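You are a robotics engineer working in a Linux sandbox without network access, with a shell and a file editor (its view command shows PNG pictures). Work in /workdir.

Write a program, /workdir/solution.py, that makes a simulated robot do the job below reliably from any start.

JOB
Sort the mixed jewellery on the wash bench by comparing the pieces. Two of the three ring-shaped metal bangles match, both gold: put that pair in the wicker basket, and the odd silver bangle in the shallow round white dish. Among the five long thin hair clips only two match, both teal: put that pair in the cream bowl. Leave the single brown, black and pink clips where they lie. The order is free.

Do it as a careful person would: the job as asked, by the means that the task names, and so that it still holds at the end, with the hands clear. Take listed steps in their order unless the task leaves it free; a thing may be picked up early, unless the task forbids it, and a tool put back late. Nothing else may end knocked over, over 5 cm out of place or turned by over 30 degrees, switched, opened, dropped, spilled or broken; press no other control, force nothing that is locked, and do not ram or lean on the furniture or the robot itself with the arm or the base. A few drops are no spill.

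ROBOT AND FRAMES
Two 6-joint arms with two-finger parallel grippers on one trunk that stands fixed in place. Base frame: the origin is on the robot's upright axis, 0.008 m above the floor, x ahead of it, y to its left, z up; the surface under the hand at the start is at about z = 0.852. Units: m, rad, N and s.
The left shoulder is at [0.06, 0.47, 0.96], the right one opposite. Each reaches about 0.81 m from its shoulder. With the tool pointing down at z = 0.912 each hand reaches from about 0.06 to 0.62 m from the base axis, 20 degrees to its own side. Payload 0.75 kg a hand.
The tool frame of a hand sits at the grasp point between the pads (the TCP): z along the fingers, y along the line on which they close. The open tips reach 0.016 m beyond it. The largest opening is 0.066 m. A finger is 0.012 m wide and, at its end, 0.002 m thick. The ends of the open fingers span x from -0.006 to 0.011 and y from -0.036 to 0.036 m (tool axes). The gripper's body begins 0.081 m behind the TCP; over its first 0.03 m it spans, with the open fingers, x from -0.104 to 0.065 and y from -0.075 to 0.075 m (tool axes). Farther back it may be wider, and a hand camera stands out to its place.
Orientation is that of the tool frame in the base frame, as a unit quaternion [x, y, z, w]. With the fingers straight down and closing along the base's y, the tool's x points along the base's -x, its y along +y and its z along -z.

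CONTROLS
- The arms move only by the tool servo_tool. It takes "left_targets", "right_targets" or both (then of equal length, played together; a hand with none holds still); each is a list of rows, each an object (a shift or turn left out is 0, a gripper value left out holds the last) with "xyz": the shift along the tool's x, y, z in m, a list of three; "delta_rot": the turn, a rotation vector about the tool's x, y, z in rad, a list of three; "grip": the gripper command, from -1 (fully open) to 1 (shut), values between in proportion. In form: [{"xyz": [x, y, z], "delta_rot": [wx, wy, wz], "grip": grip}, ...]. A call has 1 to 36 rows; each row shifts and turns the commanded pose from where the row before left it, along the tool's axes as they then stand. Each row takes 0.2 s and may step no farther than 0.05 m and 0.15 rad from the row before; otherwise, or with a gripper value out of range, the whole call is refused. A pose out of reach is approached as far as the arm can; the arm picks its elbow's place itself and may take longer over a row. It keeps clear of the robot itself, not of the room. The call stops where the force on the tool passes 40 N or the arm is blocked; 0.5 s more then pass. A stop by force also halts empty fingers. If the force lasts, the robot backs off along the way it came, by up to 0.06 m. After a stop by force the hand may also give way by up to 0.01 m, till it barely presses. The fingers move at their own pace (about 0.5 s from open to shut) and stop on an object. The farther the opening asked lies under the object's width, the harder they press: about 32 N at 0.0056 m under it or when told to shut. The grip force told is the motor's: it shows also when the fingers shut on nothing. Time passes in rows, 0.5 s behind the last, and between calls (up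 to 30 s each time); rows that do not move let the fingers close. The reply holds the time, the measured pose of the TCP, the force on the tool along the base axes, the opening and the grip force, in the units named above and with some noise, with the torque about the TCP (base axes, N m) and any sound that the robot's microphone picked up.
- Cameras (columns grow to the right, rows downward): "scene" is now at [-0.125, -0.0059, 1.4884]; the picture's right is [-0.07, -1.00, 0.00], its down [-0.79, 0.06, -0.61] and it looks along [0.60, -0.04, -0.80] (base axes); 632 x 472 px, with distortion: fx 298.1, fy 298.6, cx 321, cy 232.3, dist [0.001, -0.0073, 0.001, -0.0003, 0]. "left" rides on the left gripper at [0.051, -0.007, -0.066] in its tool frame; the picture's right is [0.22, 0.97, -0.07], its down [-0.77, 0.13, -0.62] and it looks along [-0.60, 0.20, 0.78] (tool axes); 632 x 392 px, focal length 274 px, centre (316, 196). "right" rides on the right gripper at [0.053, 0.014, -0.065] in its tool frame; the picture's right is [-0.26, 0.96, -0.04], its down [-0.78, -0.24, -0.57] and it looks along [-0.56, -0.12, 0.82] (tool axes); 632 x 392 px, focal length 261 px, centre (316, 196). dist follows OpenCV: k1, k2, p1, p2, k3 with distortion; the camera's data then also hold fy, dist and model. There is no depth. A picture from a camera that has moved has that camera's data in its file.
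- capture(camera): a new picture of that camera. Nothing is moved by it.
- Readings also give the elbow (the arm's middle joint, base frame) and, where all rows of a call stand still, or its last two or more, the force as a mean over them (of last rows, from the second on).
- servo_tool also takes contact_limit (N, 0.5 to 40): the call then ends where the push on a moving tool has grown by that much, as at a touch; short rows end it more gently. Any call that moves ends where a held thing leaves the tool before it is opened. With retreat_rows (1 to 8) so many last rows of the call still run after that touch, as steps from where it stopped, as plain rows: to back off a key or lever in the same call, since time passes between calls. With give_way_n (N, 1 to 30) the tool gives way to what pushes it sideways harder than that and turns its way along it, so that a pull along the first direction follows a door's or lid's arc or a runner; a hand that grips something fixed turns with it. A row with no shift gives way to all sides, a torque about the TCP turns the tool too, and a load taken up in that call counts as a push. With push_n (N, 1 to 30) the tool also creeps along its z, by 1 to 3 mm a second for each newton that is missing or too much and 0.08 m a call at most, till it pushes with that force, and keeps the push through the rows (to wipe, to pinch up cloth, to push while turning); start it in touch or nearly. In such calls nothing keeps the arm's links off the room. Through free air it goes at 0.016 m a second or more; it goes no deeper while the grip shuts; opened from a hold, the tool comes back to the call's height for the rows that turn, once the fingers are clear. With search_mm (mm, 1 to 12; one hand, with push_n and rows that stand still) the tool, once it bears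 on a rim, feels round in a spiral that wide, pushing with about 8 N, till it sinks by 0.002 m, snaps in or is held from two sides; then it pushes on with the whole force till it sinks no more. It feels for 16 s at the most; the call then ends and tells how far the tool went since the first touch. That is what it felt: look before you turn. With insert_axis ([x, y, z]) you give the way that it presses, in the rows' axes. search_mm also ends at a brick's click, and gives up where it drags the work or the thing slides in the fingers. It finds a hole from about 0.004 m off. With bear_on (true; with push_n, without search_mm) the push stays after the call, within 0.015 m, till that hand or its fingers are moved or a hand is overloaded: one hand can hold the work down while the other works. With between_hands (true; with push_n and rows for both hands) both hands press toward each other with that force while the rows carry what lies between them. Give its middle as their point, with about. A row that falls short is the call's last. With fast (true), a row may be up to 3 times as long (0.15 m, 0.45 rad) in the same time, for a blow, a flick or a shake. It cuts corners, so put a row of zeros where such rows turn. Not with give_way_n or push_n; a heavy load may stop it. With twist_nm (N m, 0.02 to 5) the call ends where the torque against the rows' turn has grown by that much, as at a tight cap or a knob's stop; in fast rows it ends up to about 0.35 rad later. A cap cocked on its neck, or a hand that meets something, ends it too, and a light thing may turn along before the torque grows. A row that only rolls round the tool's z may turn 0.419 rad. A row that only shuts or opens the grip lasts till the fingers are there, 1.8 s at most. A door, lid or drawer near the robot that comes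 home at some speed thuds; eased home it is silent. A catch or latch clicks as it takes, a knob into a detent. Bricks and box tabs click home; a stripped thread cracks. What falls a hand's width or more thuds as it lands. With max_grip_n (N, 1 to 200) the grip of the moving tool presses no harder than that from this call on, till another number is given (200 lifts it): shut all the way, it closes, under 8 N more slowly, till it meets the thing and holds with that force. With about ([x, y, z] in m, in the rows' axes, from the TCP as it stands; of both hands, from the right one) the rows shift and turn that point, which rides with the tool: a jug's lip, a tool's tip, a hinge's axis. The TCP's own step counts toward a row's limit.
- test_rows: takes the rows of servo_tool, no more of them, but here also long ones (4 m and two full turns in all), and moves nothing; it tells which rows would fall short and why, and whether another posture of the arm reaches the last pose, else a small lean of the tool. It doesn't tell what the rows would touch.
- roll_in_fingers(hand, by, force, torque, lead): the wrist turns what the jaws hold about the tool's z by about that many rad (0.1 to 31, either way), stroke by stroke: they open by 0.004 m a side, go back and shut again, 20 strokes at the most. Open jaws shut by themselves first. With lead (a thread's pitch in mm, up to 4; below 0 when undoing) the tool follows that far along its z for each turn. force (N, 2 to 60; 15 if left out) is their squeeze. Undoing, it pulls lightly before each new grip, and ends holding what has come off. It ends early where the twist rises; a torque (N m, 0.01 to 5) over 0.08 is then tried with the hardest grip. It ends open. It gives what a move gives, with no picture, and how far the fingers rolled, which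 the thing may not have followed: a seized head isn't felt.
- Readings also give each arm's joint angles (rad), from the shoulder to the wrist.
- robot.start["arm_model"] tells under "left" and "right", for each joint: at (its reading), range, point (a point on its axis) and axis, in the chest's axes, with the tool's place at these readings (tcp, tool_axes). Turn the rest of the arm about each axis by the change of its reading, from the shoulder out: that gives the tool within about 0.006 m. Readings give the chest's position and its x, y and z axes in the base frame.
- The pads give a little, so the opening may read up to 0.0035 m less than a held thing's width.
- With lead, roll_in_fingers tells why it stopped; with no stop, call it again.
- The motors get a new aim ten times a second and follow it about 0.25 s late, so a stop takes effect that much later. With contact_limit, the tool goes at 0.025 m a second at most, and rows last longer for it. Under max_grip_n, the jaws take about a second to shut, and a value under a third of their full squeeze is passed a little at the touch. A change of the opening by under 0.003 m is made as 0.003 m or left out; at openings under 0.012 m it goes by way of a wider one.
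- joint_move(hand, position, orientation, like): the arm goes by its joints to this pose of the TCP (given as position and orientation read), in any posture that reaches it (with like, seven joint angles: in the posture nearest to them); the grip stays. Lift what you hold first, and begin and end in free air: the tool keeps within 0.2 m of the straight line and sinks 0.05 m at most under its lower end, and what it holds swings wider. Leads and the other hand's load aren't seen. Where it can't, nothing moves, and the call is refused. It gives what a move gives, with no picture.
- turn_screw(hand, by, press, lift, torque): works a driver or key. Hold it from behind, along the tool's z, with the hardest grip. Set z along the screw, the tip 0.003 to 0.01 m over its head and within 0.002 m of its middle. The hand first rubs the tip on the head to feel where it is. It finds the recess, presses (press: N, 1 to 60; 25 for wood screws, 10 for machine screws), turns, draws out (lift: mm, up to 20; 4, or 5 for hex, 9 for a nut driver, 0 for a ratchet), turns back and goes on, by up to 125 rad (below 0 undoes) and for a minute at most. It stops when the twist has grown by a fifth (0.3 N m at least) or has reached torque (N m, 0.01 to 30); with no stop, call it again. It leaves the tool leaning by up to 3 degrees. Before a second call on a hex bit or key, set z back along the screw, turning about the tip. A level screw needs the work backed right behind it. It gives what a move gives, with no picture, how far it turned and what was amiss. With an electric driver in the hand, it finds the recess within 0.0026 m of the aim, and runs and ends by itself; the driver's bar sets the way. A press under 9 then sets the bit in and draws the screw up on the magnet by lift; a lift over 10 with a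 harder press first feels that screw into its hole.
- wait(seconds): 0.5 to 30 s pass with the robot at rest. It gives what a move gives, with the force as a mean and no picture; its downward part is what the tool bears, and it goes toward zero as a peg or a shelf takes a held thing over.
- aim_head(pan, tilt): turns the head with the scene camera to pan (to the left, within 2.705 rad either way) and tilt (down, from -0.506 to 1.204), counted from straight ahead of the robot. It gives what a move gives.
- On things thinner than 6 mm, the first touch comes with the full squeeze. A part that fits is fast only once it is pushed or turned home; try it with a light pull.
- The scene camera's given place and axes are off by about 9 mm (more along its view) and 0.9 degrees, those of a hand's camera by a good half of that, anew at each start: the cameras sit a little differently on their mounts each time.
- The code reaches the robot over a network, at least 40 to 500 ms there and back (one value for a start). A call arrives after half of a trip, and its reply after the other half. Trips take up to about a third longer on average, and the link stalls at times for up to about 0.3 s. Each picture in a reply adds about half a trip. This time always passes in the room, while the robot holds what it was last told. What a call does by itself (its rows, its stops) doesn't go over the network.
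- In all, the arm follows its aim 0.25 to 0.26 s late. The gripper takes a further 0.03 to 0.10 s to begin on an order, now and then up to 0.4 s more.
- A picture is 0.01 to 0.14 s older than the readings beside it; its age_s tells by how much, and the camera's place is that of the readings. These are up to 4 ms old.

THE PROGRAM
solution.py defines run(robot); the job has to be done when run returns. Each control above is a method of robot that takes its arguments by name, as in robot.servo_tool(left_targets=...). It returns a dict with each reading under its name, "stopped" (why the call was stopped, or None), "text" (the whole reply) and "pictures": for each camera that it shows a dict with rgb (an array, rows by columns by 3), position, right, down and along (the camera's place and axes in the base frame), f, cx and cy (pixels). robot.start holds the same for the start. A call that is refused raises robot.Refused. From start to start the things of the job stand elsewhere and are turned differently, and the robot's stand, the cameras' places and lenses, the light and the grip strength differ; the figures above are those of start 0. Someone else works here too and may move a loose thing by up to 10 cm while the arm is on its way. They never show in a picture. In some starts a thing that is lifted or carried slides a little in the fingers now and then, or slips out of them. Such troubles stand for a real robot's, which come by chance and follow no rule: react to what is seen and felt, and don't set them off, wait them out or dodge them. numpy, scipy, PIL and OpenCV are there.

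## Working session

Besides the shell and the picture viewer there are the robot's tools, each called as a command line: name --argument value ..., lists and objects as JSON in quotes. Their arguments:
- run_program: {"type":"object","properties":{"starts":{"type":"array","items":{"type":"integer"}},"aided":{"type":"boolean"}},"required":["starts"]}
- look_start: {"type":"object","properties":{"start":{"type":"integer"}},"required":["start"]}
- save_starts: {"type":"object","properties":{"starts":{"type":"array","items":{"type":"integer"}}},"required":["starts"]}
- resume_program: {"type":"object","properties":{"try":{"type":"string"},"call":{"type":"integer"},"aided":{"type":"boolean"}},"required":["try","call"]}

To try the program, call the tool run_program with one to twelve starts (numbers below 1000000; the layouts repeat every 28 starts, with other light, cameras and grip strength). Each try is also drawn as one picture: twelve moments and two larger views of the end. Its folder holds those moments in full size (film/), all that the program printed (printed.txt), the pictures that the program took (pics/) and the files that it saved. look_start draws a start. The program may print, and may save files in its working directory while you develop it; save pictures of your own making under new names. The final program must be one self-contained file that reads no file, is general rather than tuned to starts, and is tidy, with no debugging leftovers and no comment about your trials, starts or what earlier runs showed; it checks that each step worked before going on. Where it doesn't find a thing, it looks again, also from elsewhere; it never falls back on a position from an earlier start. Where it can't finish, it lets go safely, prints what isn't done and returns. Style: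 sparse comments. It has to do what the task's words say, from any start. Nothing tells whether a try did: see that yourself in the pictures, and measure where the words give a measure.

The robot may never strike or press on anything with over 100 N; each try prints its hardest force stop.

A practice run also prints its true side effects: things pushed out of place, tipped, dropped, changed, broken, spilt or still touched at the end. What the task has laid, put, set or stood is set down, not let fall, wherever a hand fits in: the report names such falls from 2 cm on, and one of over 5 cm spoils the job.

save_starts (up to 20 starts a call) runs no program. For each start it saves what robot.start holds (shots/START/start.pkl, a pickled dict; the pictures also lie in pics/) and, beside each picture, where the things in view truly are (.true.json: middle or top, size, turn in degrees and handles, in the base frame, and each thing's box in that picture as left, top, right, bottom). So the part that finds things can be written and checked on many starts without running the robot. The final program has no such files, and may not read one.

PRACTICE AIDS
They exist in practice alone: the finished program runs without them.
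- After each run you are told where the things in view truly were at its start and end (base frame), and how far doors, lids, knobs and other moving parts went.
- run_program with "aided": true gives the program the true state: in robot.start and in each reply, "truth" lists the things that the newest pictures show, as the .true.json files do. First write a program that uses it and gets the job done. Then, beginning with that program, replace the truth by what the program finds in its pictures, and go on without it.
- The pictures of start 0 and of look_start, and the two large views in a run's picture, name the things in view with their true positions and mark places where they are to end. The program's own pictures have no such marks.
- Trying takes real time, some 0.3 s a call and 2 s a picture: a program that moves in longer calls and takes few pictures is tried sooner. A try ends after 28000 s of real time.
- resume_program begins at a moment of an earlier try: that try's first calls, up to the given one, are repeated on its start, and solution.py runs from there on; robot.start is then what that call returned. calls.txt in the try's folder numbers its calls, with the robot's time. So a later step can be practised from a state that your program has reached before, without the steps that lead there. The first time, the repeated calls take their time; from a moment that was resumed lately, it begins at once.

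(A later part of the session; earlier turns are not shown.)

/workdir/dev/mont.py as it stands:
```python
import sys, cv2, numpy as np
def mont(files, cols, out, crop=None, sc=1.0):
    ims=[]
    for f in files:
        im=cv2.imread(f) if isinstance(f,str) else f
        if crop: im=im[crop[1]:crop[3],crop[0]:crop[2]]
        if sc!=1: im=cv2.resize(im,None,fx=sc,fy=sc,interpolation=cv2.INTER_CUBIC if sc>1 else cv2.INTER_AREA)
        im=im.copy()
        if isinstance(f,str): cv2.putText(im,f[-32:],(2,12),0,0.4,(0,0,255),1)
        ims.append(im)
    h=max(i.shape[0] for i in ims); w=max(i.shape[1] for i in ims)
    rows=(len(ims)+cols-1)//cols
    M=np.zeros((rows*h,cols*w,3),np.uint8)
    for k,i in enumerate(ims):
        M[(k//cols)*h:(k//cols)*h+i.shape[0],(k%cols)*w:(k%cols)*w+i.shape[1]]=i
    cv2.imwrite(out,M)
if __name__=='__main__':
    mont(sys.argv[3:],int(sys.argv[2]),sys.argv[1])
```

```bash
cd /workdir && sed -n 1,370p src/a_see.py
```

```text
"""Sorts the bangles and the teal hair clips into the basket, the dish and the bowl.

Things are kept in the bench frame: x and y as the scene camera sees them, z from the bench top.
Where that frame lies for the arms is learned from the hand cameras and by touch.
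"""
import contextlib
import copy
import itertools
import re
from dataclasses import dataclass, replace

import cv2
import numpy as np
from scipy import ndimage
from scipy.spatial.transform import Rotation

HOME_OF = {"gold": "basket", "silver": "dish", "teal": "bowl"}
WANTED = {"gold": 2, "silver": 1, "teal": 2}
NAME = {"gold": "gold bangle", "silver": "silver bangle", "teal": "teal clip"}

NOMINAL_BENCH_Z = 0.86
RING_OUT, RING_IN, RING_MID, RING_HEIGHT = 0.033, 0.030, 0.0315, 0.011
CLIP_LENGTH, CLIP_WIDTH, CLIP_HEIGHT = 0.089, 0.012, 0.012
BASKET_HALF = np.array([0.110, 0.080])
RIM_RADIUS = {"bowl": 0.060, "dish": 0.054}
RIM_HEIGHT = {"basket": 0.050, "bowl": 0.052, "dish": 0.027}
FLOOR = 0.006
CLIP_REST = {"basket": FLOOR, "bowl": 0.026, "dish": 0.018}

UP = np.array([0.0, 0.0, 1.0])
DOWN = np.diag([-1.0, 1.0, -1.0])
TIP = np.array([0.0028, 0.0, 0.016])
FULL_OPEN = 0.066
# Corners of one finger in the tool frame, y counted from its pad; the first five are its outline.
FINGER = np.array([
    [0.0161, 0.0213, -0.028], [0.0075, 0.0014, 0.016], [0.0078, -0.0005, 0.016],
    [-0.0021, -0.0005, 0.016], [-0.0178, 0.0038, -0.028], [0.0180, 0.0038, -0.028],
    [-0.0178, 0.0213, -0.028], [0.0270, 0.0270, -0.038], [0.0270, 0.0040, -0.038],
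    [-0.0300, 0.0050, -0.060], [-0.0300, 0.0270, -0.060], [0.0270, 0.0270, -0.054],
    [0.0270, 0.0050, -0.054]])

CELL = 0.003
GRID_CORNER = np.array([0.10, -0.72])
GRID = np.stack(np.meshgrid(GRID_CORNER[0] + CELL * np.arange(250),
                            GRID_CORNER[1] + CELL * np.arange(480), [0.0], indexing="ij"), -1)[:, :, 0]


@dataclass(eq=False)
class Thing:
    kind: str
    pos: np.ndarray  # middle of its underside
    yaw: float = 0.0
    scale: float = 1.0
    score: float = 0.0
    tint: float = 0.0
    close: bool = False  # known from a hand camera rather than from the scene camera
    lean: tuple = (0.0, 0.0)  # about x and y

    @property
    def axes(self):
        return turn(1, self.lean[1]) @ turn(0, self.lean[0]) @ turn(2, self.yaw)


def apart(a, b):
    return np.linalg.norm((a - b)[..., :2], axis=-1)


def nearest(things, pos, within):
    return min((t for t in things if apart(t.pos, pos) < within), key=lambda t: apart(t.pos, pos), default=None)


def wrap(angle, period=2 * np.pi):
    return (angle + period / 2) % period - period / 2


def turn(axis, angle):
    return Rotation.from_rotvec(np.multiply.outer(angle, np.eye(3)[axis])).as_matrix()


def circle(n):
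    angle = np.arange(n) * 2 * np.pi / n
    return np.stack([np.cos(angle), np.sin(angle), 0 * angle], -1)


def lattice(*axes):
    return np.stack(np.meshgrid(*axes, indexing="ij"), -1).reshape(-1, len(axes))


def patch(middle, reach, step):
    ticks = np.arange(-round(reach / step), round(reach / step) + 1) * step
    return lattice(ticks, ticks, [0.0]).reshape(len(ticks), len(ticks), 3) + middle


def blur(image, sigma):
    return cv2.GaussianBlur(image.astype(np.float32), (0, 0), sigma)


def disc(radius):
    return cv2.getStructuringElement(cv2.MORPH_ELLIPSE, (2 * int(round(radius)) + 1,) * 2)


def climb(score, start, steps):
    """Pattern search for the maximum of a function that scores many rows of values at once."""
    moves = lattice(*[[0, -1, 1]] * len(start))
    best = np.array(start, float)
    for step in steps:
        for _ in range(12):
            values = score(best + moves * step)
            best = best + moves[values.argmax()] * step
            if values.argmax() == 0:
                break
    return best, float(values.max())


def peaks(values, floor, spacing, count):
    top = (values == ndimage.maximum_filter(values, spacing)) & (values > floor)
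    return [tuple(i) for i in np.argwhere(top)[np.argsort(-values[top])[:count]]]


def outline(thing):
    """Points on a thing, whose hull is about its shape."""
    if thing.kind == "teal":
        local = lattice(np.linspace(-0.5, 0.5, 9) * CLIP_LENGTH, [-CLIP_WIDTH / 2, CLIP_WIDTH / 2], [0, CLIP_HEIGHT])
    elif thing.kind == "basket":
        local = lattice([-1, 1], [-1, 1], [0, 1]) * [*BASKET_HALF, RIM_HEIGHT["basket"]]
    elif thing.kind in RIM_RADIUS:
        rim = circle(24) * RIM_RADIUS[thing.kind]
        local = np.vstack([0.55 * rim, rim + UP * RIM_HEIGHT[thing.kind]])
    else:
        local = np.vstack([circle(18) * RING_OUT, circle(18) * RING_OUT + UP * RING_HEIGHT])
    return thing.pos + thing.scale * local @ thing.axes.T


def inset(vessel, points):
    """How far points lie inside a vessel's rim, seen from above."""
    if vessel.kind == "basket":
        local = np.abs((points - vessel.pos) @ vessel.axes)[..., :2]
        return (BASKET_HALF * vessel.scale - local).min(-1)
    return RIM_RADIUS[vessel.kind] * vessel.scale - apart(points, vessel.pos)


class View:
    """A picture as log colours, with its camera and a mask of what the robot does not hide."""

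    def __init__(self, picture, shift):
        self.pos = np.array(picture["position"], float) + shift
        self.axes = np.array([picture[key] for key in ("right", "down", "along")], float)
        self.focal = np.array([picture["f"], picture.get("fy", picture["f"])], np.float32)
        self.middle = np.array([picture["cx"], picture["cy"]], np.float32)
        self.dist = np.array(picture.get("dist", (0, 0)), np.float32)
        self.log = np.log(blur(picture["rgb"], 0.7) + 10)
        red, green, self.blue = cv2.split(self.log)
        self.cool = self.blue - red
        self.green = 2 * green - 1.3 * red - 0.7 * self.blue
        faint = (green - red > 0.08) & (self.cool > -0.06) & (self.blue - green < 0.75 * (green - red))
        self.teal = ndimage.binary_propagation(faint & (green - red > 0.17) & (self.cool > 0.1), mask=faint)
        self.glare = (green - red > 0.04) & (self.cool > 0.05) & (green > 4.6) & ~self.teal
        self.seen = np.ones_like(red)

    def project(self, points):
        local = ((points - self.pos) @ self.axes.T).astype(np.float32)
        flat = np.clip(local[..., :2] / np.maximum(local[..., 2:], 1e-3), -30, 30)
        r2 = np.minimum(flat[..., :1] ** 2 + flat[..., 1:] ** 2, 2.5)
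        return flat * (1 + self.dist[0] * r2 + self.dist[1] * r2 ** 2) * self.focal + self.middle

    def pixel_size(self, point):
        return max(float((point - self.pos) @ self.axes[2]), 0.03) / float(self.focal[0])

    @staticmethod
    def read(image, pixels):
        count = pixels.size // 2
        rows = np.resize(pixels.astype(np.float32), (count // 512 + 1, 512, 2))
        values = cv2.remap(image.astype(np.float32, copy=False), rows, None, cv2.INTER_LINEAR)
        return values.reshape(-1, *image.shape[2:])[:count].reshape(pixels.shape[:-1] + image.shape[2:])

    def at(self, image, points):
        return self.read(image, self.project(points))

    def sees(self, points):
        return self.at(self.seen, points) > 0.99

    def cover(self, hulls, margin):
        """Mask of the convex hulls of point sets, widened by a margin in pixels."""
        mask = np.zeros(self.seen.shape, np.uint8)
        for points in hulls:
            cv2.fillConvexPoly(mask, cv2.convexHull(np.round(self.project(points)).astype(np.int32)), 1)
        return cv2.dilate(mask, disc(margin)) > 0

    def hiding(self, hulls, margin):
        view = copy.copy(self)
        view.seen = self.seen * ~self.cover(hulls, margin)
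        return view

    def edges(self, sigma, faint):
        """Edge directions as doubled-angle vectors, of unit length for clear edges, and the seen mask."""
        across, down = (cv2.Sobel(self.log, cv2.CV_32F, *order, scale=1 / 8) * self.seen[..., None]
                        for order in ((1, 0), (0, 1)))
        xx, yy, xy = (blur((a * b).mean(-1), sigma) for a, b in ((across, across), (down, down), (across, down)))
        weight = self.seen / (xx + yy + faint ** 2)
        return np.dstack([(xx - yy) * weight, 2 * xy * weight, self.seen])


def camera_error(view, tool, axes, opening):
    """Shift of a hand camera in the tool frame that puts the fingers' outline on their picture."""
    corners = np.stack([(FINGER[:5] + [0, opening / 2, 0]) * [1, side, 1] for side in (1, -1)])
    light = np.exp(view.log[..., 0] / 2) / 5
    stations = np.r_[np.linspace(0.2, 0.97, 16), 1.3, 1.7, np.linspace(2.1, 2.9, 8), np.linspace(3.03, 3.8, 16)]
    edge, part = stations.astype(int), (stations % 1)[:, None]

    def contrast(shifts, gap):
        pixels = view.project(tool + (corners - shifts[:, None, None]) @ axes.T)
        first, run = pixels[:, :, edge], np.diff(pixels, axis=2)[:, :, edge]
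        normal = run[..., ::-1] * [1, -1] / (np.linalg.norm(run, axis=-1, keepdims=True) + 1e-6)
        normal *= gap * np.sign(((first - pixels.mean(2, keepdims=True)) * normal).sum(-1, keepdims=True))
        spots = first + run * part
        return np.tanh(view.read(light, spots + normal) - view.read(light, spots - normal)).mean((1, 2))

    ticks = np.arange(-8, 9) * 0.0025
    starts = lattice(ticks, ticks, ticks)
    fits = []
    for shift in starts[np.argsort(-contrast(starts, 7))[:6]]:
        for step, gap in ((0.0012, 5), (0.0006, 3), (0.0003, 1.5)):
            shift, score = climb(lambda s: contrast(s, gap), shift, [step])
        fits.append((shift, score))
    return max(fits, key=lambda fit: fit[1])


def edge_match(view, field, points, tangents):
    """How well the edges in a picture run along curves; hidden parts count a little against."""
    pixels = view.project(points)
    run = view.project(points + 0.001 * tangents) - pixels
    dx, dy = run[..., 0], run[..., 1]
    found = view.read(field, pixels)
    match = (found[..., 0] * (dy * dy - dx * dx) - found[..., 1] * 2 * dx * dy) / (dx * dx + dy * dy + 1e-9)
    return match.mean(-1) / np.maximum(0.15 + 0.85 * found[..., 2].mean(-1), 0.55)


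def ring_match(view, field, fits):
    """How well bangles (x, y, z, tilt about x, tilt about y) match the edges in a picture."""
    out = circle(36)
    facing = (out @ (view.pos - fits[0, :3]) > RING_OUT)[:, None]
    rims = np.vstack([out * RING_OUT + UP * RING_HEIGHT, out * RING_IN + UP * RING_HEIGHT,
                      out * np.where(facing, RING_OUT, RING_IN)])
    tilts = turn(0, -fits[:, 3]) @ turn(1, -fits[:, 4])
    return edge_match(view, field, fits[:, None, :3] + rims @ tilts, np.tile(np.cross(UP, out), (3, 1)) @ tilts)


def fit_ring(view, stages, place, lean, freedoms):
    """Refines a bangle's place; after x and y, the freedoms are its distance and its two tilts."""
    basis = np.diag([1.0, 1.0, 0.0, 25.0, 25.0])
    basis[2, :3] = 2 * (view.pos - place) / np.linalg.norm(view.pos - place)
    basis, best = basis[:freedoms], np.zeros(freedoms)

    def match(field, changes):
        return ring_match(view, field, np.r_[place, lean] + changes) - changes ** 2 @ [150, 150, 150, 4, 4]

    for field, steps in stages:
        best, score = climb(lambda rows: match(field, rows @ basis), best, steps)
    return Thing("ring", place + best @ basis[:, :3], score=score, lean=tuple(lean + best @ basis[:, 3:] * any(lean)))


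def distinct(rings):
    kept = []
    for ring in sorted(rings, key=lambda ring: -ring.score):
        if ring.score > 0.3 and not nearest(kept, ring.pos, 0.025):
            kept.append(ring)
    return kept


def find_rings(view, area, depth=0.0, lean=(0.0, 0.0)):
    """Bangles lying at the places of a grid, or up to depth above or below; tint is low for gold."""
    middle = area.mean((0, 1))
    step, size = area[1, 0, 0] - area[0, 0, 0], view.pixel_size(middle)
    coarse = view.edges(max(1.0, 0.6 * step / size), 0.012)
    fine, sharp = view.edges(1.0, 0.015), view.edges(1.0, 0.06)
    axes = Thing("ring", middle, lean=lean).axes
    out, up = circle(24) @ axes.T, axes[:, 2]
    top = out * RING_MID + up * RING_HEIGHT * (1.0 if size < 0.002 else 0.5)
    starts = []
    for rise in np.linspace(-depth, depth, 2 * round(depth / 0.005) + 1):
        places = area + (view.pos - area) * rise / (view.pos[2] - middle[2])
        match = np.array([edge_match(view, coarse, row[:, None] + top, np.cross(up, out)) for row in places])
        starts += [(match[i], places[i]) for i in peaks(match, 0.2, int(0.02 / step), 16)]
    stages = [(fine, (0.002, 0.001)), (sharp, (0.0007, 0.0003)), (fine, (0.0,))]
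    starts = sorted(starts, key=lambda start: -start[0])[:16]
    rings = distinct(fit_ring(view, stages, place, lean, 3 if depth else 2) for _, place in starts)
    if depth:
        # A hand leans by some degrees more or less than it reads, so the bench seems tilted.
        stages.insert(0, (view.edges(2.5, 0.015), (0.002, 0.001)))
        rings = distinct(fit_ring(view, stages, ring.pos, lean, 5) for ring in rings[:5])
    rings = [ring for ring in rings if abs(ring.pos[2] - middle[2]) < depth + 0.006]
    for ring in rings:
        ring.tint = ring_tint(view, ring)
        ring.kind = metal(ring.tint)
    return rings


def metal(tint):
    return "gold" if tint < -0.17 else "silver"


def colours_round(view, ring, *circles):
    points = ring.pos + np.vstack([circle(36) * radius + UP * height for radius, height in circles])
    return view.at(view.log, points)[view.sees(points)]


def ring_tint(view, ring):
    """How much bluer a ring is than its ground: about zero for silver, well below for gold."""
    band = colours_round(view, ring, (RING_MID, 0.006), (RING_MID, RING_HEIGHT))
    ground = colours_round(view, ring, (0.012, 0.006), (0.050, 0.006))
    if min(len(band), len(ground)) < 10:
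        return 0.0
    red, _, blue = np.log(np.exp(band).mean(0) / np.exp(ground).mean(0))
    ring.ab = np.log(np.exp(band).mean(0)); ring.ag = np.log(np.exp(ground).mean(0))  # DEV
    return float(blue - red)


def is_hollow(view, ring):
    """Whether the same ground shows within a ring as around it."""
    within = colours_round(view, ring, (0.006, 0.006), (0.013, 0.006))
    around = colours_round(view, ring, (0.050, 0.006), (0.056, 0.006))
    if min(len(within), len(around)) < 10:
        return False
    band = colours_round(view, ring, (RING_MID, 0.006), (RING_MID, 0.010)); g = np.median(within, 0)  # DEV
    ring.old = float(np.median(band[:, 2] - band[:, 0]) - (g[2] - g[0]))  # DEV
    change = around - np.median(within, 0)
    return np.quantile(np.linalg.norm(change - 0.8 * change.mean(1, keepdims=True), axis=1), 0.3) < 0.16


def best_box(value, step, half, border, angles):
    """Best place and turn for a box that is high in a square patch of values, with a low border."""
    n = len(value)
    inner = tuple(2 * int(round(h / step - 0.5)) + 1 for h in half[::-1])
    outer = tuple(k + 2 * int(round(border / step)) for k in inner)
    best = (-np.inf, None, None)
    for angle in angles:
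        warp = cv2.getRotationMatrix2D(((n - 1) / 2,) * 2, -np.degrees(angle), 1)
        turned = cv2.warpAffine(value.astype(np.float32), warp, (n, n))
        within, whole = (cv2.boxFilter(turned, -1, k, normalize=False, borderType=cv2.BORDER_CONSTANT)
                         for k in (inner, outer))
        score = blur(within / np.prod(inner) - (whole - within) / (np.prod(outer) - np.prod(inner)), 1.0) / 2
        index = np.unravel_index(score.argmax(), score.shape)
        if score[index] > best[0]:
            best = (float(score[index]), turn(2, angle)[:, :2] @ (np.array(index) - (n - 1) / 2) * step, angle)
    return best


def fill_jaws(teal, step):
    """Closes the gap that shows between the jaws of a clip on its side."""
    return cv2.morphologyEx(teal.astype(np.uint8), cv2.MORPH_CLOSE, disc(0.006 / step)) > 0


def teal_cover(view, bowl):
    """How much teal shows in the bowl, in units of one clip's top."""
    points = patch(bowl.pos + UP * 0.02, 0.07, 0.001)
    teal = fill_jaws(view.at(view.teal * view.seen, points) > 0.5, 0.001) & (apart(points, bowl.pos) < 0.052)
    return teal.sum() * 0.001 ** 2 / (CLIP_LENGTH * CLIP_WIDTH)


def find_clips(view, area):
    """Teal rods of a clip's size that lie at the places of a grid."""
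    lift, step = UP * CLIP_HEIGHT / 2, 0.0015
    teal = view.teal * view.seen
    labels, _ = ndimage.label(view.at(teal, area + lift) > 0.5)
    sizes = np.bincount(labels.ravel()) * (area[1, 0, 0] - area[0, 0, 0]) ** 2
    clips = []
    for label in 1 + np.flatnonzero((sizes[1:] > 2e-4) & (sizes[1:] < 6e-3)):
        blob = area[labels == label]
        middle = blob.mean(0)
        points, size = patch(middle, 0.11, step), view.pixel_size(middle)
```

```bash
cd /workdir && sed -n 371,730p src/a_see.py; cat src/z_dev.py; cat dev/build.sh
```

```text
        value = view.at(2 * teal - view.seen * ~view.glare, points + lift)
        value[fill_jaws(value > 0, step)] = 1
        half, taken = (CLIP_LENGTH / 2, 0.0065 + size), list(clips)
        for _ in range(3):
            for clip in taken:
                value[on_clip(clip, points, 0.003 + 3 * size) & (value > 0)] = 0
            _, _, yaw = best_box(value, step, half, 0.012, np.radians(np.arange(0, 180, 6)))
            score, offset, yaw = best_box(value, step, half, 0.012, yaw + np.radians(np.arange(-4, 5)))
            clip = Thing("teal", middle + offset, yaw, score=score)
            if score < 0.3 or value[on_clip(clip, points, 0)].mean() < 0.25:
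                break
            centre_clip(clip, points, value)
            clip.tint = float(np.median(view.at(view.blue - view.log[..., 1], points[on_clip(clip, points, 0) & (value > 0)] + lift)))  # DEV
            taken.append(clip)
            if on_clip(clip, blob, 0).any():
                clips.append(clip)
    return sorted(clips, key=lambda clip: -clip.score)


def on_clip(clip, points, margin):
    local = np.abs((points - clip.pos) @ clip.axes)
    return (local[..., 0] < CLIP_LENGTH / 2 + margin) & (local[..., 1] < CLIP_WIDTH / 2 + margin)


def centre_clip(clip, points, value):
    """Lays a clip's axis on the middle line of its teal strip."""
    local = (points - clip.pos) @ clip.axes
    strip = np.abs(local[..., 1]) < 0.015
    slices = []
    for along in np.arange(-0.042, 0.043, 0.006):
        cut = strip & (np.abs(local[..., 0] - along) < 0.003)
        if cut.any() and np.abs(value[cut]).mean() > 0.85 and 0.2 < (value[cut] > 0).mean() < 0.8:
            slices.append((along, local[..., 1][cut & (value > 0)].mean()))
    if len(slices) >= 5:
        along, across = np.array(slices).T
        slope = np.median([(across[j] - across[i]) / (along[j] - along[i])
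                           for i, j in itertools.combinations(range(len(along)), 2)])
        clip.pos = clip.pos + clip.axes[:, 1] * np.median(across - slope * along)
        clip.yaw += np.arctan(slope)


def rim_contrast(view, places, radii, gap):
    """How clearly circles part a pale inside from a darker outside."""
    out = circle(40)
    pale = np.dstack([view.blue, view.seen])
    inner, outer, deep = (view.at(pale, places[:, None] + out * radius[:, None, None])
                          for radius in (radii - gap, radii + gap, radii * 0.75))
    seen = inner[..., 1] * outer[..., 1] > 0.98
    inside = np.where(deep[..., 1] > 0.99, np.minimum(inner[..., 0], deep[..., 0] + 0.4), inner[..., 0])
    return (np.tanh((inside - outer[..., 0]) / 0.35) * seen).mean(1) / np.maximum(0.15 + 0.85 * seen.mean(1), 0.45)


def find_rims(view, area, kind, count):
    """Pale round vessels of about the size of the given kind that stand at the places of a grid."""
    step, lift, radius = area[1, 0, 0] - area[0, 0, 0], UP * RIM_HEIGHT[kind], RIM_RADIUS[kind]
    coarse = np.array([rim_contrast(view, row + lift, np.full(len(row), radius), 0.011) for row in area])
    found = []
    for index in peaks(coarse, 0.25, int(0.04 / step), count):
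        fit = np.r_[area[index][:2], radius]
        for gap in (0.007, max(0.002, 1.5 * view.pixel_size(area[index]))):
            fit, score = climb(lambda f: rim_contrast(view, f * [1, 1, 0] + lift, f[:, 2], gap), fit, (0.002, 0.0007))
        vessel = Thing(kind, fit * [1, 1, 0], scale=(fit[2] - view.pixel_size(area[index])) / radius, score=score)
        points = vessel.pos + lift + np.vstack([circle(24) * fit[2] * part for part in (0.3, 0.6, 0.8)])
        points = points[view.sees(points)]
        if 0.74 < vessel.scale < 1.16 and score > 0.45 and len(points):
            vessel.tint = float(np.median(view.at(view.cool, points)))
            found.append(vessel)
    return sorted(found, key=lambda vessel: -vessel.score)


def rim_shift(view, vessel):
    """How far from its expected place a close picture shows a vessel's rim, and how clearly."""
    out = circle(72)
    radius, top = RIM_RADIUS[vessel.kind] * vessel.scale, vessel.pos + UP * RIM_HEIGHT[vessel.kind] * vessel.scale

    def match(field, shifts, gap):
        edge = edge_match(view, field, top + shifts[:, None] + out * radius, np.cross(UP, out))
        pale = rim_contrast(view, top + shifts, np.full(len(shifts), radius), gap)
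        return 0.6 * edge + 0.4 * pale - ((shifts / [0.06, 0.06, 0.04]) ** 2).sum(1)

    coarse, fine = view.edges(0.0012 / view.pixel_size(top), 0.02), view.edges(1.5, 0.04)
    ticks = np.arange(-8, 9) * 0.002
    starts = lattice(ticks, ticks, ticks[4:13:2])
    return climb(lambda shifts: match(fine, shifts, 0.002), starts[match(coarse, starts, 0.003).argmax()], (0.001, 0.0005))


def is_changed(before, now, thing):
    """Whether two scene pictures clearly differ where a thing was, shadows aside."""
    shown = before.cover([outline(thing)], 3)
    both = shown & (cv2.erode(now.seen * before.seen, disc(2)) > 0)
    if both.sum() < 0.3 * shown.sum():
        return None
    old, new = ((view.log - blur(view.log, 2.5))[both].ravel() for view in (before, now))
    dev("ncc", thing.kind, np.corrcoef(old, new)[0, 1], both.sum() / shown.sum())  # DEV
    return bool(np.corrcoef(old, new)[0, 1] < 0.45)


class Wood:
    """Where a scene picture shows bare bench top, and how its colours depart from that wood."""

    def __init__(self, view):
        grey = view.log.mean(-1)
        rough = blur(np.abs(grey - blur(grey, 1.0)), 1.5)
        cool, green = blur(view.cool, 0.8), blur(view.green, 1.0)
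        rows, columns = np.indices(grey.shape) / 300.0
        terms = np.dstack([1 + 0 * grey, grey, rows, columns, columns ** 2])
        points = lattice(np.arange(0.28, 0.54, 0.008), np.arange(-0.65, 0.65, 0.008), [0.0])
        picked = tuple(view.project(points[view.sees(points)]).astype(int).T[::-1])
        self.rough = np.log(rough / np.quantile(rough[picked], 0.3) + 1e-3)
        plain = (self.rough[picked] < 0.4) & (np.abs(cool[picked] - np.median(cool[picked])) < 0.25)
        usual = plain
        for _ in range(3):
            self.cool, self.green = (image - terms @ np.linalg.lstsq(terms[picked][usual], image[picked][usual], rcond=None)[0]
                                     for image in (cool, green))
            self.bare = (np.abs(self.cool) < 0.12) & (np.abs(self.green) < 0.11)
            usual = plain & self.bare[picked]
        self.bare &= self.rough < 1.5
        smooth = view.at(self.bare & (self.rough < 0.7), GRID) > 0.5
        labels, _ = ndimage.label(cv2.morphologyEx(smooth.astype(np.uint8), cv2.MORPH_OPEN, disc(0.03 / CELL)))
        wide = np.isin(labels, 1 + np.flatnonzero(np.bincount(labels[60:].ravel())[1:] * CELL ** 2 > 0.01))
        self.top = np.zeros(wide.shape, np.uint8)
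        if wide.any():
            cv2.fillConvexPoly(self.top, cv2.convexHull(np.argwhere(wide)[:, ::-1].astype(np.int32)), 1)
        self.top = np.maximum.accumulate(cv2.dilate(self.top, disc(0.012 / CELL)), 0) > 0


def cell_of(points):
    index = np.round((points[..., :2] - GRID_CORNER) / CELL).astype(int)
    return np.clip(index[..., 0], 0, GRID.shape[0] - 1), np.clip(index[..., 1], 0, GRID.shape[1] - 1)


def basket_match(view, wood, fits):
    """How well baskets (x, y, yaw, scale) match a rough, straw-coloured shape with a darker floor."""
    ticks = np.linspace(-0.75, 0.75, 16)
    rim = np.vstack([lattice(ticks, [-1, 1], [0]), lattice([-1, 1], ticks, [0])])
    axes, place, scale = turn(2, -fits[:, 2]), fits[:, None, :3] * [1, 1, 0], fits[:, 3, None, None]
    outward = np.trunc(rim) @ axes
    top = place + scale * ((rim * [*BASKET_HALF, 0]) @ axes + UP * RIM_HEIGHT["basket"])
    facing = ((view.pos - top) * outward).sum(-1, keepdims=True) / view.pos[2]
    border = np.where(facing > 0.15, top * [1, 1, 0] - 0.004 * outward, top)
    floor_border = np.where(facing > -0.1, top, top * [1, 1, 0] + UP * FLOOR) - 0.008 * outward
    cues = np.dstack([wood.green - 0.5 * wood.cool, np.minimum(wood.rough, 1.6), view.seen])
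    inner, edge, outer, beyond = (view.at(cues, border + outward * by) for by in (-0.003, 0.002, 0.006, 0.016))
    wall, floor = (view.at(view.log, floor_border + outward * by)[..., 1] for by in (0.005, -0.005))
    seen = inner[..., 2] * beyond[..., 2] > 0.98
    match = (0.35 * np.tanh((inner - outer)[..., 0] / 0.15) + 0.2 * np.tanh((edge - beyond)[..., 1] / 0.8)
             + 0.45 * np.tanh((wall - floor) / 0.5))
    return (match * seen).mean(1) / np.maximum(seen.mean(1), 0.25) - 3 * (fits[:, 3] - 1) ** 2


def find_basket(view, wood):
    """The basket in a scene picture: a rough, warm-coloured box on the smooth wood."""
    wicker = np.clip(np.minimum((wood.rough - 0.9) / 0.3, (0.08 - blur(wood.cool, 1.5)) / 0.06), -1, 1)
    middle = np.array([0.42, 0.0, RIM_HEIGHT["basket"] / 2])
    value = view.at(wicker * view.seen, patch(middle, 0.55, 0.005))
    unit, ticks = np.array([1, 1, 10, 8]), np.arange(-4, 5) * 0.007
    baskets = []
    for angles in np.radians(np.arange(-45, 135, 5)).reshape(2, -1):
        filled, offset, yaw = best_box(value, 0.005, BASKET_HALF + [0.028, 0.012], 0.025, angles)
        starts = np.r_[(middle + offset)[:2], yaw, 1] + lattice(ticks, ticks, ticks[1:-1], ticks[3:6]) * unit
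        for band in np.split(starts, 3) if filled > 0.35 else ():
            fit, score = climb(lambda fits: basket_match(view, wood, fits),
                               band[basket_match(view, wood, band).argmax()], (0.003 * unit, 0.001 * unit))
            baskets.append(Thing("basket", fit[:3] * [1, 1, 0], fit[2], fit[3], score))
    return max(baskets, key=lambda basket: basket.score, default=None)


def clutter_heights(view, wood, known):
    """A cautious height map of all else: thin shapes lie flat, broad ones may stand as tall as they look."""
    other = ~wood.bare & ~view.cover([outline(thing) for thing in known], 3)
    heights = 0.018 * cv2.morphologyEx((view.at(other, GRID + UP * 0.006) > 0.5).astype(np.uint8), cv2.MORPH_OPEN, disc(1))
    solid = (other & (wood.cool > 0.1)).astype(np.uint8)
    solid = cv2.morphologyEx(solid, cv2.MORPH_OPEN, disc(0.011 / view.pixel_size(np.array([0.55, 0, 0]))))
    # The foot of a thing takes on the colour of the wood.
    footed, solid = (cv2.dilate(solid, np.ones((rows, 3), np.uint8), anchor=(1, rows - 1)) for rows in (5, 1))
    standing = np.ones(heights.shape, bool)
    for level in np.arange(0.0, 0.161, 0.008):
        standing &= view.at(footed if level < 0.03 else solid, GRID + UP * level) > 0.5
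        heights[standing] = np.maximum(heights[standing], level)
    return heights * cv2.erode(wood.top.astype(np.uint8), disc(0.015 / CELL))


class Bench:
    """What is known to lie where."""

    def __init__(self):
        self.vessels = {}
        self.loose = []
        self.stored = []
        self.clutter = np.zeros(GRID.shape[:2])
        self.top = np.zeros(GRID.shape[:2], bool)

    def read(self, view):
        wood = Wood(view)
        self.top = wood.top
        for kind, vessel in dict(self.round_vessels(view), basket=find_basket(view, wood)).items():
            if vessel:
                self.move_vessel(vessel)
        view = view.hiding(map(outline, self.vessels.values()), 2)
        rings = [ring for ring in find_rings(view, GRID[20:215]) if ring.score > 0.62 and is_hollow(view, ring)]
        clips = [clip for clip in find_clips(view, GRID[20:215, 35:-35]) if clip.score > 0.42]
        pieces = list(filter(self.carries, rings + clips))
        self.clutter = clutter_heights(view, wood, pieces + list(self.vessels.values()))
        self.loose = [piece for piece in self.loose if piece.close]
        self.add(pieces)

    def inspect(self, view, spot):
        """Notes the pieces that a hand camera shows around a place."""
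        area, bowl = patch(spot, 0.13, CELL), self.vessels.get("bowl")
        pieces = [ring for ring in find_rings(view, area, 0.015) if ring.score > 0.62]
        for ring in pieces:
            ring.pos[2] = FLOOR * any(inset(vessel, ring.pos) > 0 for vessel in self.vessels.values())
        if self.missing("gold") + self.missing("silver") > sum(piece.kind != "teal" for piece in self.loose):
            pieces += [ring for ring in self.leaning_rings(view, area) if not nearest(pieces + self.stored, ring.pos, 0.04)][:1]
        if bowl:
            if apart(spot, bowl.pos) < 0.02:
                count = min(round(teal_cover(view, bowl) + 0.15), WANTED["teal"]) - self.count("teal")
                self.stored += [Thing("teal", bowl.pos + UP * 0.02) for _ in range(count)]
            view = view.hiding([outline(bowl)], 0)
        for clip in find_clips(view, area):
            rest = max((CLIP_REST[kind] for kind, vessel in self.vessels.items() if inset(vessel, clip.pos) > 0), default=0)
            clip.pos = clip.pos + (view.pos - clip.pos) * rest / view.pos[2]
            if clip.score > 0.45:
                pieces.append(clip)
        dev("inspect", spot, *pieces, bowl and self.count("teal"))  # DEV
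        self.add([replace(piece, close=True) for piece in pieces if self.carries(piece)])

    def leaning_rings(self, view, area):
        """Bangles that lie aslant at a vessel, with both their lower and their upper side borne."""
        heights, rings = cv2.dilate(self.heights(), disc(1)), []
        for lean in 0.52 * circle(12)[:, :2]:
            for ring in find_rings(view, area + 0.016 * UP, 0.015, lean):
                round_it = RING_MID * circle(36) @ ring.axes.T
                rests_at = heights[cell_of(ring.pos + round_it)] - round_it[:, 2]
                lower, upper = rests_at[round_it[:, 2] < -0.008].max(), rests_at[round_it[:, 2] > 0.004].max()
                ring.pos[2] = lower
                if ring.score > 0.56 and abs(upper - lower) < 0.012:
                    rings += [ring for vessel in self.vessels.values() if inset(vessel, ring.pos) > -RING_OUT]
        return distinct(rings)

    def add(self, pieces):
        known = self.loose + self.stored
        for piece in sorted(pieces, key=lambda piece: not nearest(known, piece.pos, 0.035)):
            alike = ["teal"] if piece.kind == "teal" else ["gold", "silver"]
            # A bangle mirrors the vessel that it lies in, so there the count tells more than its tint.
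            housed = next((kind for kind in alike if self.is_home(replace(piece, kind=kind))), None)
            same = (nearest([other for other in known if other.kind in alike], piece.pos, 0.035)
                    or nearest([other for other in known if other.kind == housed and other in self.stored], piece.pos, 0.3))
            if same:
                known.remove(same)
            elif not housed:
                self.loose.append(piece)
            elif self.missing(housed):
                self.stored.append(replace(piece, kind=housed))
            else:
                self.loose += [replace(piece, kind=kind) for kind in alike if self.missing(kind)]
        self.compare_bangles()

    def round_vessels(self, view):
        found = {}
        for kind in set(RIM_RADIUS) & set(self.vessels):
            rims = find_rims(view, patch(self.vessels[kind].pos, 0.11, 0.006), kind, 3)
            found.update({kind: rim for rim in rims[:1] if rim.score > 0.7 and apart(rim.pos, self.vessels[kind].pos) < 0.11})
        if set(RIM_RADIUS) <= set(self.vessels):
            return found
        rims = [rim for rim in find_rims(view, GRID[20:225:2, ::2], "bowl", 10) if rim.score > 0.7 and self.carries(rim)]
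        pair = rims[:1] + [rim for rim in rims if apart(rim.pos, rims[0].pos) > 0.07][:1]
        if len(pair) < 2:
            return {}
        # The bowl is the wider and the creamier of the two.
        dish, bowl = sorted(pair, key=lambda rim: rim.scale - 2 * rim.tint)
        return {"bowl": bowl, **{"dish": rim for rim in find_rims(view, patch(dish.pos, 0.06, 0.006), "dish", 1)}}

    def move_vessel(self, vessel):
        for piece in self.stored:
            if HOME_OF[piece.kind] == vessel.kind:
                piece.pos = piece.pos + vessel.pos - self.vessels[vessel.kind].pos
        self.vessels[vessel.kind] = vessel

    def carries(self, thing):
        """Whether a thing is on the bench top and, for a clip, in front of the brushes and tubes along its back."""
        row, column = cell_of(thing.pos)
        return 0 < CELL * self.top[:row + 1, column].sum() < (0.36 if thing.kind == "teal" else 0.48)

    def compare_bangles(self):
        """Of the bangles still to sort, the least yellow is the silver one."""
        rings = [piece for piece in self.loose if piece.kind != "teal"]
        if len(rings) == self.missing("gold") + self.missing("silver"):
            for rank, ring in enumerate(sorted(rings, key=lambda ring: ring.tint)):
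                ring.kind = "gold" if rank < self.missing("gold") else "silver"

    def count(self, kind):
        return sum(piece.kind == kind for piece in self.stored)

    def missing(self, kind):
        return max(0, WANTED[kind] - self.count(kind))

    def is_home(self, piece):
        home = self.vessels.get(HOME_OF[piece.kind])
        return bool(home and inset(home, piece.pos) > 0.025)

    def free_places(self, heights):
        """Bare places on the bench, first the roomy ones that both arms reach best."""
        room = CELL * ndimage.distance_transform_edt(self.top & (heights < 0.002))
        merit = np.minimum(room, 0.065) - 0.25 * apart(np.abs(GRID), np.array([0.06, -0.47, 0.0]))
        return [Thing("bench", GRID[index]) for index in peaks(merit - (room < 0.047), -0.5, 11, 8)]

    def heights(self, without=None):
        heights = self.clutter.copy()
        for kind, vessel in self.vessels.items():
            depth = inset(vessel, GRID)
            wall = {"basket": (0.012, 0.015), "bowl": (0.002, 0.024), "dish": (0.002, 0.017)}[kind]
            heights[depth > -0.001] = np.interp(depth, wall, (RIM_HEIGHT[kind] * vessel.scale, FLOOR))[depth > -0.001]
        for piece in self.loose + self.stored:
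            if piece is not without:
                on = on_clip(piece, GRID, 0.001) if piece.kind == "teal" else np.abs(apart(GRID, piece.pos) - RING_MID) < 0.003
                heights[on] = np.maximum(heights[on], piece.pos[2] + RING_HEIGHT)
        return heights


class Frame:
    """The bench frame's origin as the arms read it, which varies a little from place to place."""

    def __init__(self, camera):
        self.camera = camera - UP * NOMINAL_BENCH_Z
        self.origin = UP * NOMINAL_BENCH_Z
        self.expected = self.origin.copy()
        self.fixes = []

    def sensitivity(self, place):
        """How a place seems to shift with typical errors of the scene camera's position and angles."""
        ray = place - self.camera
        errors = np.hstack([np.diag([0.010, 0.010, 0.016]), 0.014 * np.cross(np.eye(3), ray).T])
        return ((np.eye(3) - np.outer(ray, UP) / ray[2]) @ errors)[:2]

    def fix(self, place):
        self.fixes.append((self.sensitivity(place), self.origin.copy()))

    def centre_on(self, place):
        if self.fixes:
            rows, origins = (np.vstack(column) for column in zip(*self.fixes))
            errors = np.linalg.solve(rows.T @ rows + 0.004 ** 2 * np.eye(6), rows.T @ origins[:, :2].ravel())
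            self.expected = np.r_[self.sensitivity(place) @ errors, np.median(origins[:, 2])]
        self.origin[:] = self.expected

    def line_up(self, piece, seen):
        """Brings a piece to where a hand camera sees it: the frame shifts as far as is plausible, the piece the rest."""
        offset = self.origin + seen.pos - piece.pos - self.expected
        limit = (0.004 if piece.close else 0.012) if self.fixes else 0.055
        rest = (offset - np.clip(offset, -limit, limit)) * [1, 1, 0]
        self.origin[:] = self.expected + offset - rest
        piece.pos = piece.pos + rest
        piece.yaw += wrap(seen.yaw - piece.yaw, np.pi)
        dev("line_up", offset, self.origin)  # DEV


import pickle as _pickle, time as _time
np.set_printoptions(precision=4, suppress=True, linewidth=220)
_LOG, _MOVES, _STATE = [], [], {"t": 0, "out": None}


def _fmt(x):
    if isinstance(x, Thing):
        return "<%s %.3f,%.3f,%.3f y%d k%.2f s%.2f t%.2f>" % (x.kind, *x.pos, np.degrees(x.yaw), x.scale, x.score, x.tint)
    return "%.4g" % x if isinstance(x, (float, np.floating)) else str(x)


def dev(*args):
    line = "%6.1f " % _STATE["t"] + " ".join(_fmt(a) for a in args)
    if _STATE["out"]:
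        _STATE["out"].write(line + "\n"); _STATE["out"].flush()
    elif _STATE.get("echo"):
        print(line)


class _Spy:
    def __init__(self, robot):
        self.robot, self.start, self.Refused, self.last, self.n = robot, robot.start, robot.Refused, robot.start, 0
        if "scene" not in robot.start.get("pictures", {}):
            self.start = dict(robot.start, pictures={c: robot.capture(camera=c)["pictures"][c] for c in ("scene", "left", "right")})
            self.start.setdefault("arm_model", {'left': {'point': [[0.06, 0.47, -0.0481], [0.06, 0.47, 0.0], [0.06, 0.47, 0.0], [0.145, 0.3158, 0.2501], [0.2381, 0.1469, 0.303], [0.2846, 0.0624, 0.3295], [0.2837, 0.0638, 0.2248]], 'tcp': [0.2829, 0.065, 0.1298]}, 'right': {'point': [[0.06, -0.47, -0.048], [0.06, -0.47, 0.0], [0.06, -0.47, 0.0], [0.0966, -0.4412, 0.3023], [0.253, -0.3181, 0.3218], [0.3312, -0.2565, 0.3315], [0.3301, -0.2572, 0.2267]], 'tcp': [0.3291, -0.2578, 0.1318]}})

    def aim_head(self, **kw):
        return self.robot.aim_head(**kw)

    def servo_tool(self, **kw):
        r = self.last = self.robot.servo_tool(**kw)
        _STATE["t"] = r["t"]
        h = "left" if "left_targets" in kw else "right"
        arm = _STATE["sorter"].arms[h == "right"]
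        _MOVES.append((r["t"], h, r[h + "_position"], r[h + "_orientation"], r[h + "_opening"], bool(arm.hold),
                       [t for t in r.get("truth") or [] if t["name"] in ("bangle", "hair clip") and "centre" in t]))
        R = Rotation.from_quat(r[h + "_orientation"]).as_matrix()
        dev("    .", h[0], len(kw[h + "_targets"]), r[h + "_position"] + R @ TIP, "lag", np.round((r[h + "_position"] - arm.aim[0]) * 1000, 1),
            "F", r[h + "_wrist_force"], r[h + "_opening"], "elb", r[h + "_joint angles"][3], r["stopped"] or "")
        return r

    def capture(self, camera):
        r = self.robot.capture(camera=camera)
        s = _STATE["sorter"]
        arm = s.arms[camera == "right"]
        _LOG.append(dict(cam=camera, t=_STATE["t"], truth=r.get("truth"), pic={k: v for k, v in r["pictures"][camera].items() if k != "rgb"},
                         origin=s.frame.origin.copy(), shift=arm.camera_shift, campos=arm.camera_pos, axes=arm.axes, opening=arm.opening,
                         hold=arm.hold and dict(arm.hold.__dict__), parked=[a.parked for a in s.arms],
                         vessels={k: dict(v.__dict__) for k, v in s.bench.vessels.items()}))
        near = [t for t in r.get("truth") or [] if t["name"] in ("bangle", "hair clip", "salts bowl", "spare soap dish") and "centre" in t
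                and camera != "scene" and np.linalg.norm((t["centre"] - arm.tcp)[:2]) < 0.11]
        dev("  pic", len(_LOG) - 1, camera, *["{%s %.3f,%.3f,%.3f y%d t%d}" % (t["name"][-4:], *(np.r_[t["centre"][:2], t["foot_top_z"][0]] - s.frame.origin), t["yaw"], t["tilt"]) for t in near])
        return r


_run, _init = run, Sorter.__init__


def _spy_init(self, robot):
    _STATE["sorter"] = self
    _init(self, robot)


Sorter.__init__ = _spy_init


def run(robot):
    _STATE["out"] = open("dev.txt", "w")
    try:
        _run(_Spy(robot))
    finally:
        _pickle.dump(_LOG, open("log.pkl", "wb"))
        _pickle.dump(_MOVES, open("moves.pkl", "wb"))
cd /workdir
cat src/a_see.py src/b_plan.py src/c_job.py src/z_dev.py > dev/sol.py
if [ "$1" = final ]; then cat src/a_see.py src/b_plan.py src/c_job.py | grep -v '# DEV' > solution.py; else cp dev/sol.py solution.py; fi
python3 -m py_compile solution.py
```

```bash
cd /workdir && cp -r src src_v14 && cat dev/t_hm2.py dev/ed.py dev/brief.py; ls; ls runs 2>/dev/null | tail -5
```

```text
from rl import *
ims=[]
for n in sys.argv[1:]:
    name,t=n.split('@')
    L=entries(name); S=[e for e in L if e['cam']=='scene' and all(e['parked'])]
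    e=[e for e in S if e['t']<=float(t)][-1]
    b=Bench(); b.read(getview(S[0])[0]); b.loose=[]; v=getview(e)[0]; b.read(v)
    h=b.heights(); im=cv2.applyColorMap(np.clip(h/.16*255,0,255).astype(np.uint8),cv2.COLORMAP_TURBO)
    im=cv2.resize(im,None,fx=4,fy=4,interpolation=cv2.INTER_NEAREST)
    T={t['name']:t for f in L if f['t']<=e['t'] for t in f['truth'] or [] if 'centre' in t}
    for k,t in T.items():
        if 'jug' in k or 'dish' in k or 'tumbler' in k or 'cup' in k: print(k,{a:b for a,b in t.items() if a not in('name','box')})
        c=(np.array(t['centre'][:2])-GRID_CORNER)/CELL*4; cv2.circle(im,(int(c[1]),int(c[0])),3,(255,255,255),-1)
    im=im[4*95:4*220,4*210:4*368][::-1,::-1].copy()
    p=v.project(b.vessels['dish'].pos).astype(int); pic=cv2.imread(e['file'])[p[1]-65:p[1]+60,p[0]-100:p[0]+58]
    ims+=[cv2.resize(pic,None,fx=4,fy=4,interpolation=cv2.INTER_CUBIC),im]
mont(ims,2,'dev/m0.png',sc=1)
def sub(f, *pairs):
    s=open(f).read()
    for a,b in zip(pairs[::2],pairs[1::2]):
        assert s.count(a)==1,(s.count(a),a)
        s=s.replace(a,b)
    open(f,'w').write(s)
def between(f,a,b,new):
    s=open(f).read(); assert s.count(a)==1,(s.count(a),a); i=s.index(a); j=s.index(b,i+1) if b else len(s)
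    open(f,'w').write(s[:i]+new+s[j:])
A,B,C='src/a_see.py','src/b_plan.py','src/c_job.py'
import sys,re,glob
for a in sys.argv[1:]:
  r,s=(a.split(':')+['*'])[:2]
  for d in sorted(glob.glob('runs/%03d_start%s'%(int(r),s))):
    out='== '+d
    for l in open(d+'/dev.txt'):
        w=l.split()
        if len(w)<2: continue
        n=lambda:[float(x) for x in re.findall(r'(?<![a-z])-?\d+\.?\d*(?:e-\d+)?',l[8:])]
        mm=lambda v:','.join('%d'%round(1000*x) for x in v)
        k=w[1]
        if k=='grasp': out+='\n%d %s %s %s p%s r%s c%s%s'%(float(w[0]),w[2][1:],w[3][:-6],w[-6][0],w[-5],w[-4],w[-2][:4],' BENCH'*(w[-1]=='bench'))
        elif k=='spot': m=re.search(r' s0?(\S+)',l[12:]); out+=' '+(m.group(1) if m else 'NONE')
        elif k=='touch': out+=' T'+mm(n())
        elif k=='shut': out+=' shut'+mm(n())
        elif k=='release': out+=' rel%.1f'%n()[0]
        elif k=='rim': out+=' rim%s(%.2f)'%(mm(n()[:3]),n()[3])
        elif k=='set': out+=' set%s%s'%('' if w[2]=='True' else 'NO',mm(n()[:3]))
        elif k=='cover': out+=' cov%.1f'%n()[0]
        elif k in('LOST','RESYNC','give'): out+=' '+k+'@'+w[0]
        elif k=='inspect': out+=' I%d'%l.count('<')
        elif k=='ncc' and float(w[3])<.7: out+=' ncc%s%.2f'%(w[2],float(w[3]))
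        elif 'stopped' in l or 'refused' in l: out+=' STOP@%s'%w[0]
    print(out)
__pycache__
dev
pics
runs
shots
solution.py
src
src_v11
src_v12
src_v13
src_v14
src_v9
start0
026_start63
026_start71
026_start82
027_start101
027_start44
```

```bash
cd /workdir && sh dev/build.sh && python3 dev/t_hm2.py 26:103@250 26:62@20 2>&1 | tail; cat dev/rl.py; cat dev/R.txt
```

```text
face mask cup {'centre': [0.685, 0.371, 0.898], 'size': [0.072, 0.072, 0.06], 'yaw': -95.0, 'tilt': 0, 'foot_top_z': [0.868, 0.928]}
spare soap dish {'centre': [0.645, 0.062, 0.881], 'size': [0.11, 0.107, 0.027], 'yaw': -77.0, 'tilt': 0, 'foot_top_z': [0.868, 0.894]}
water jug {'centre': [0.653, 0.209, 0.931], 'size': [0.134, 0.094, 0.125], 'yaw': -135.0, 'tilt': 0, 'foot_top_z': [0.868, 0.993]}
import sys,glob,pickle,json; sys.path[:0]=['dev']
from mont import *
from sol import *; import sol
def rundir(n): return glob.glob('runs/%03d_start%s'%(int(str(n).split(':')[0]),(str(n).split(':')+['*'])[1]))[0]
_C={}
def entries(n):
    if n not in _C:
        d=rundir(n); L=pickle.load(open(d+'/log.pkl','rb'))
        F=sorted(glob.glob(d+'/pics/*.png')); F=F[len(F)-len(L):]
        for e,f in zip(L,F): e['file']=f; assert e['cam'] in f
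        _C[n]=L
    return _C[n]
def getview(e):
    pic=dict(e['pic'],rgb=cv2.imread(e['file'])[...,::-1].copy())
    if e['cam']=='scene': return View(pic,-UP*.86),pic
    v=View(pic,e['axes']@e['shift']-e['origin'])
    tcp=np.array(pic['position'])-e['axes']@e['campos']
    v=v.hiding([tcp-e['origin']+((FINGER+[0,e['opening']/2,0])*[1,s,1])@e['axes'].T for s in (1,-1)],4)
    v.tcp=tcp-e['origin']
    return v,pic
def draw(im,v,t,col=(0,0,255)):
    for p in v.project(outline(t)): cv2.circle(im,(int(p[0]),int(p[1])),1,col,-1)
if __name__=='__main__':
    L=entries(sys.argv[1]); ims=[]
    for k in sys.argv[2:]:
        im=cv2.imread(L[int(k)]['file']); cv2.putText(im,k,(4,22),0,.8,(0,0,255),2); ims.append(im)
    mont(ims,2 if len(ims)<5 else 3,'dev/m0.png',sc=1 if len(ims)<5 else .8)
8:1 8:2 8:3 8:6 9:1 9:15 9:17 9:19 10:4 10:5 10:7 10:8 11:10 11:11 11:12 11:9 17:13 17:17 18:14 18:16 18:18 18:20 18:21 18:22 18:23 18:24 18:25 18:26 18:27 19:29 19:30 19:31 19:34 19:36 19:38 19:39 19:41 19:43 19:47 19:54 19:73 
```

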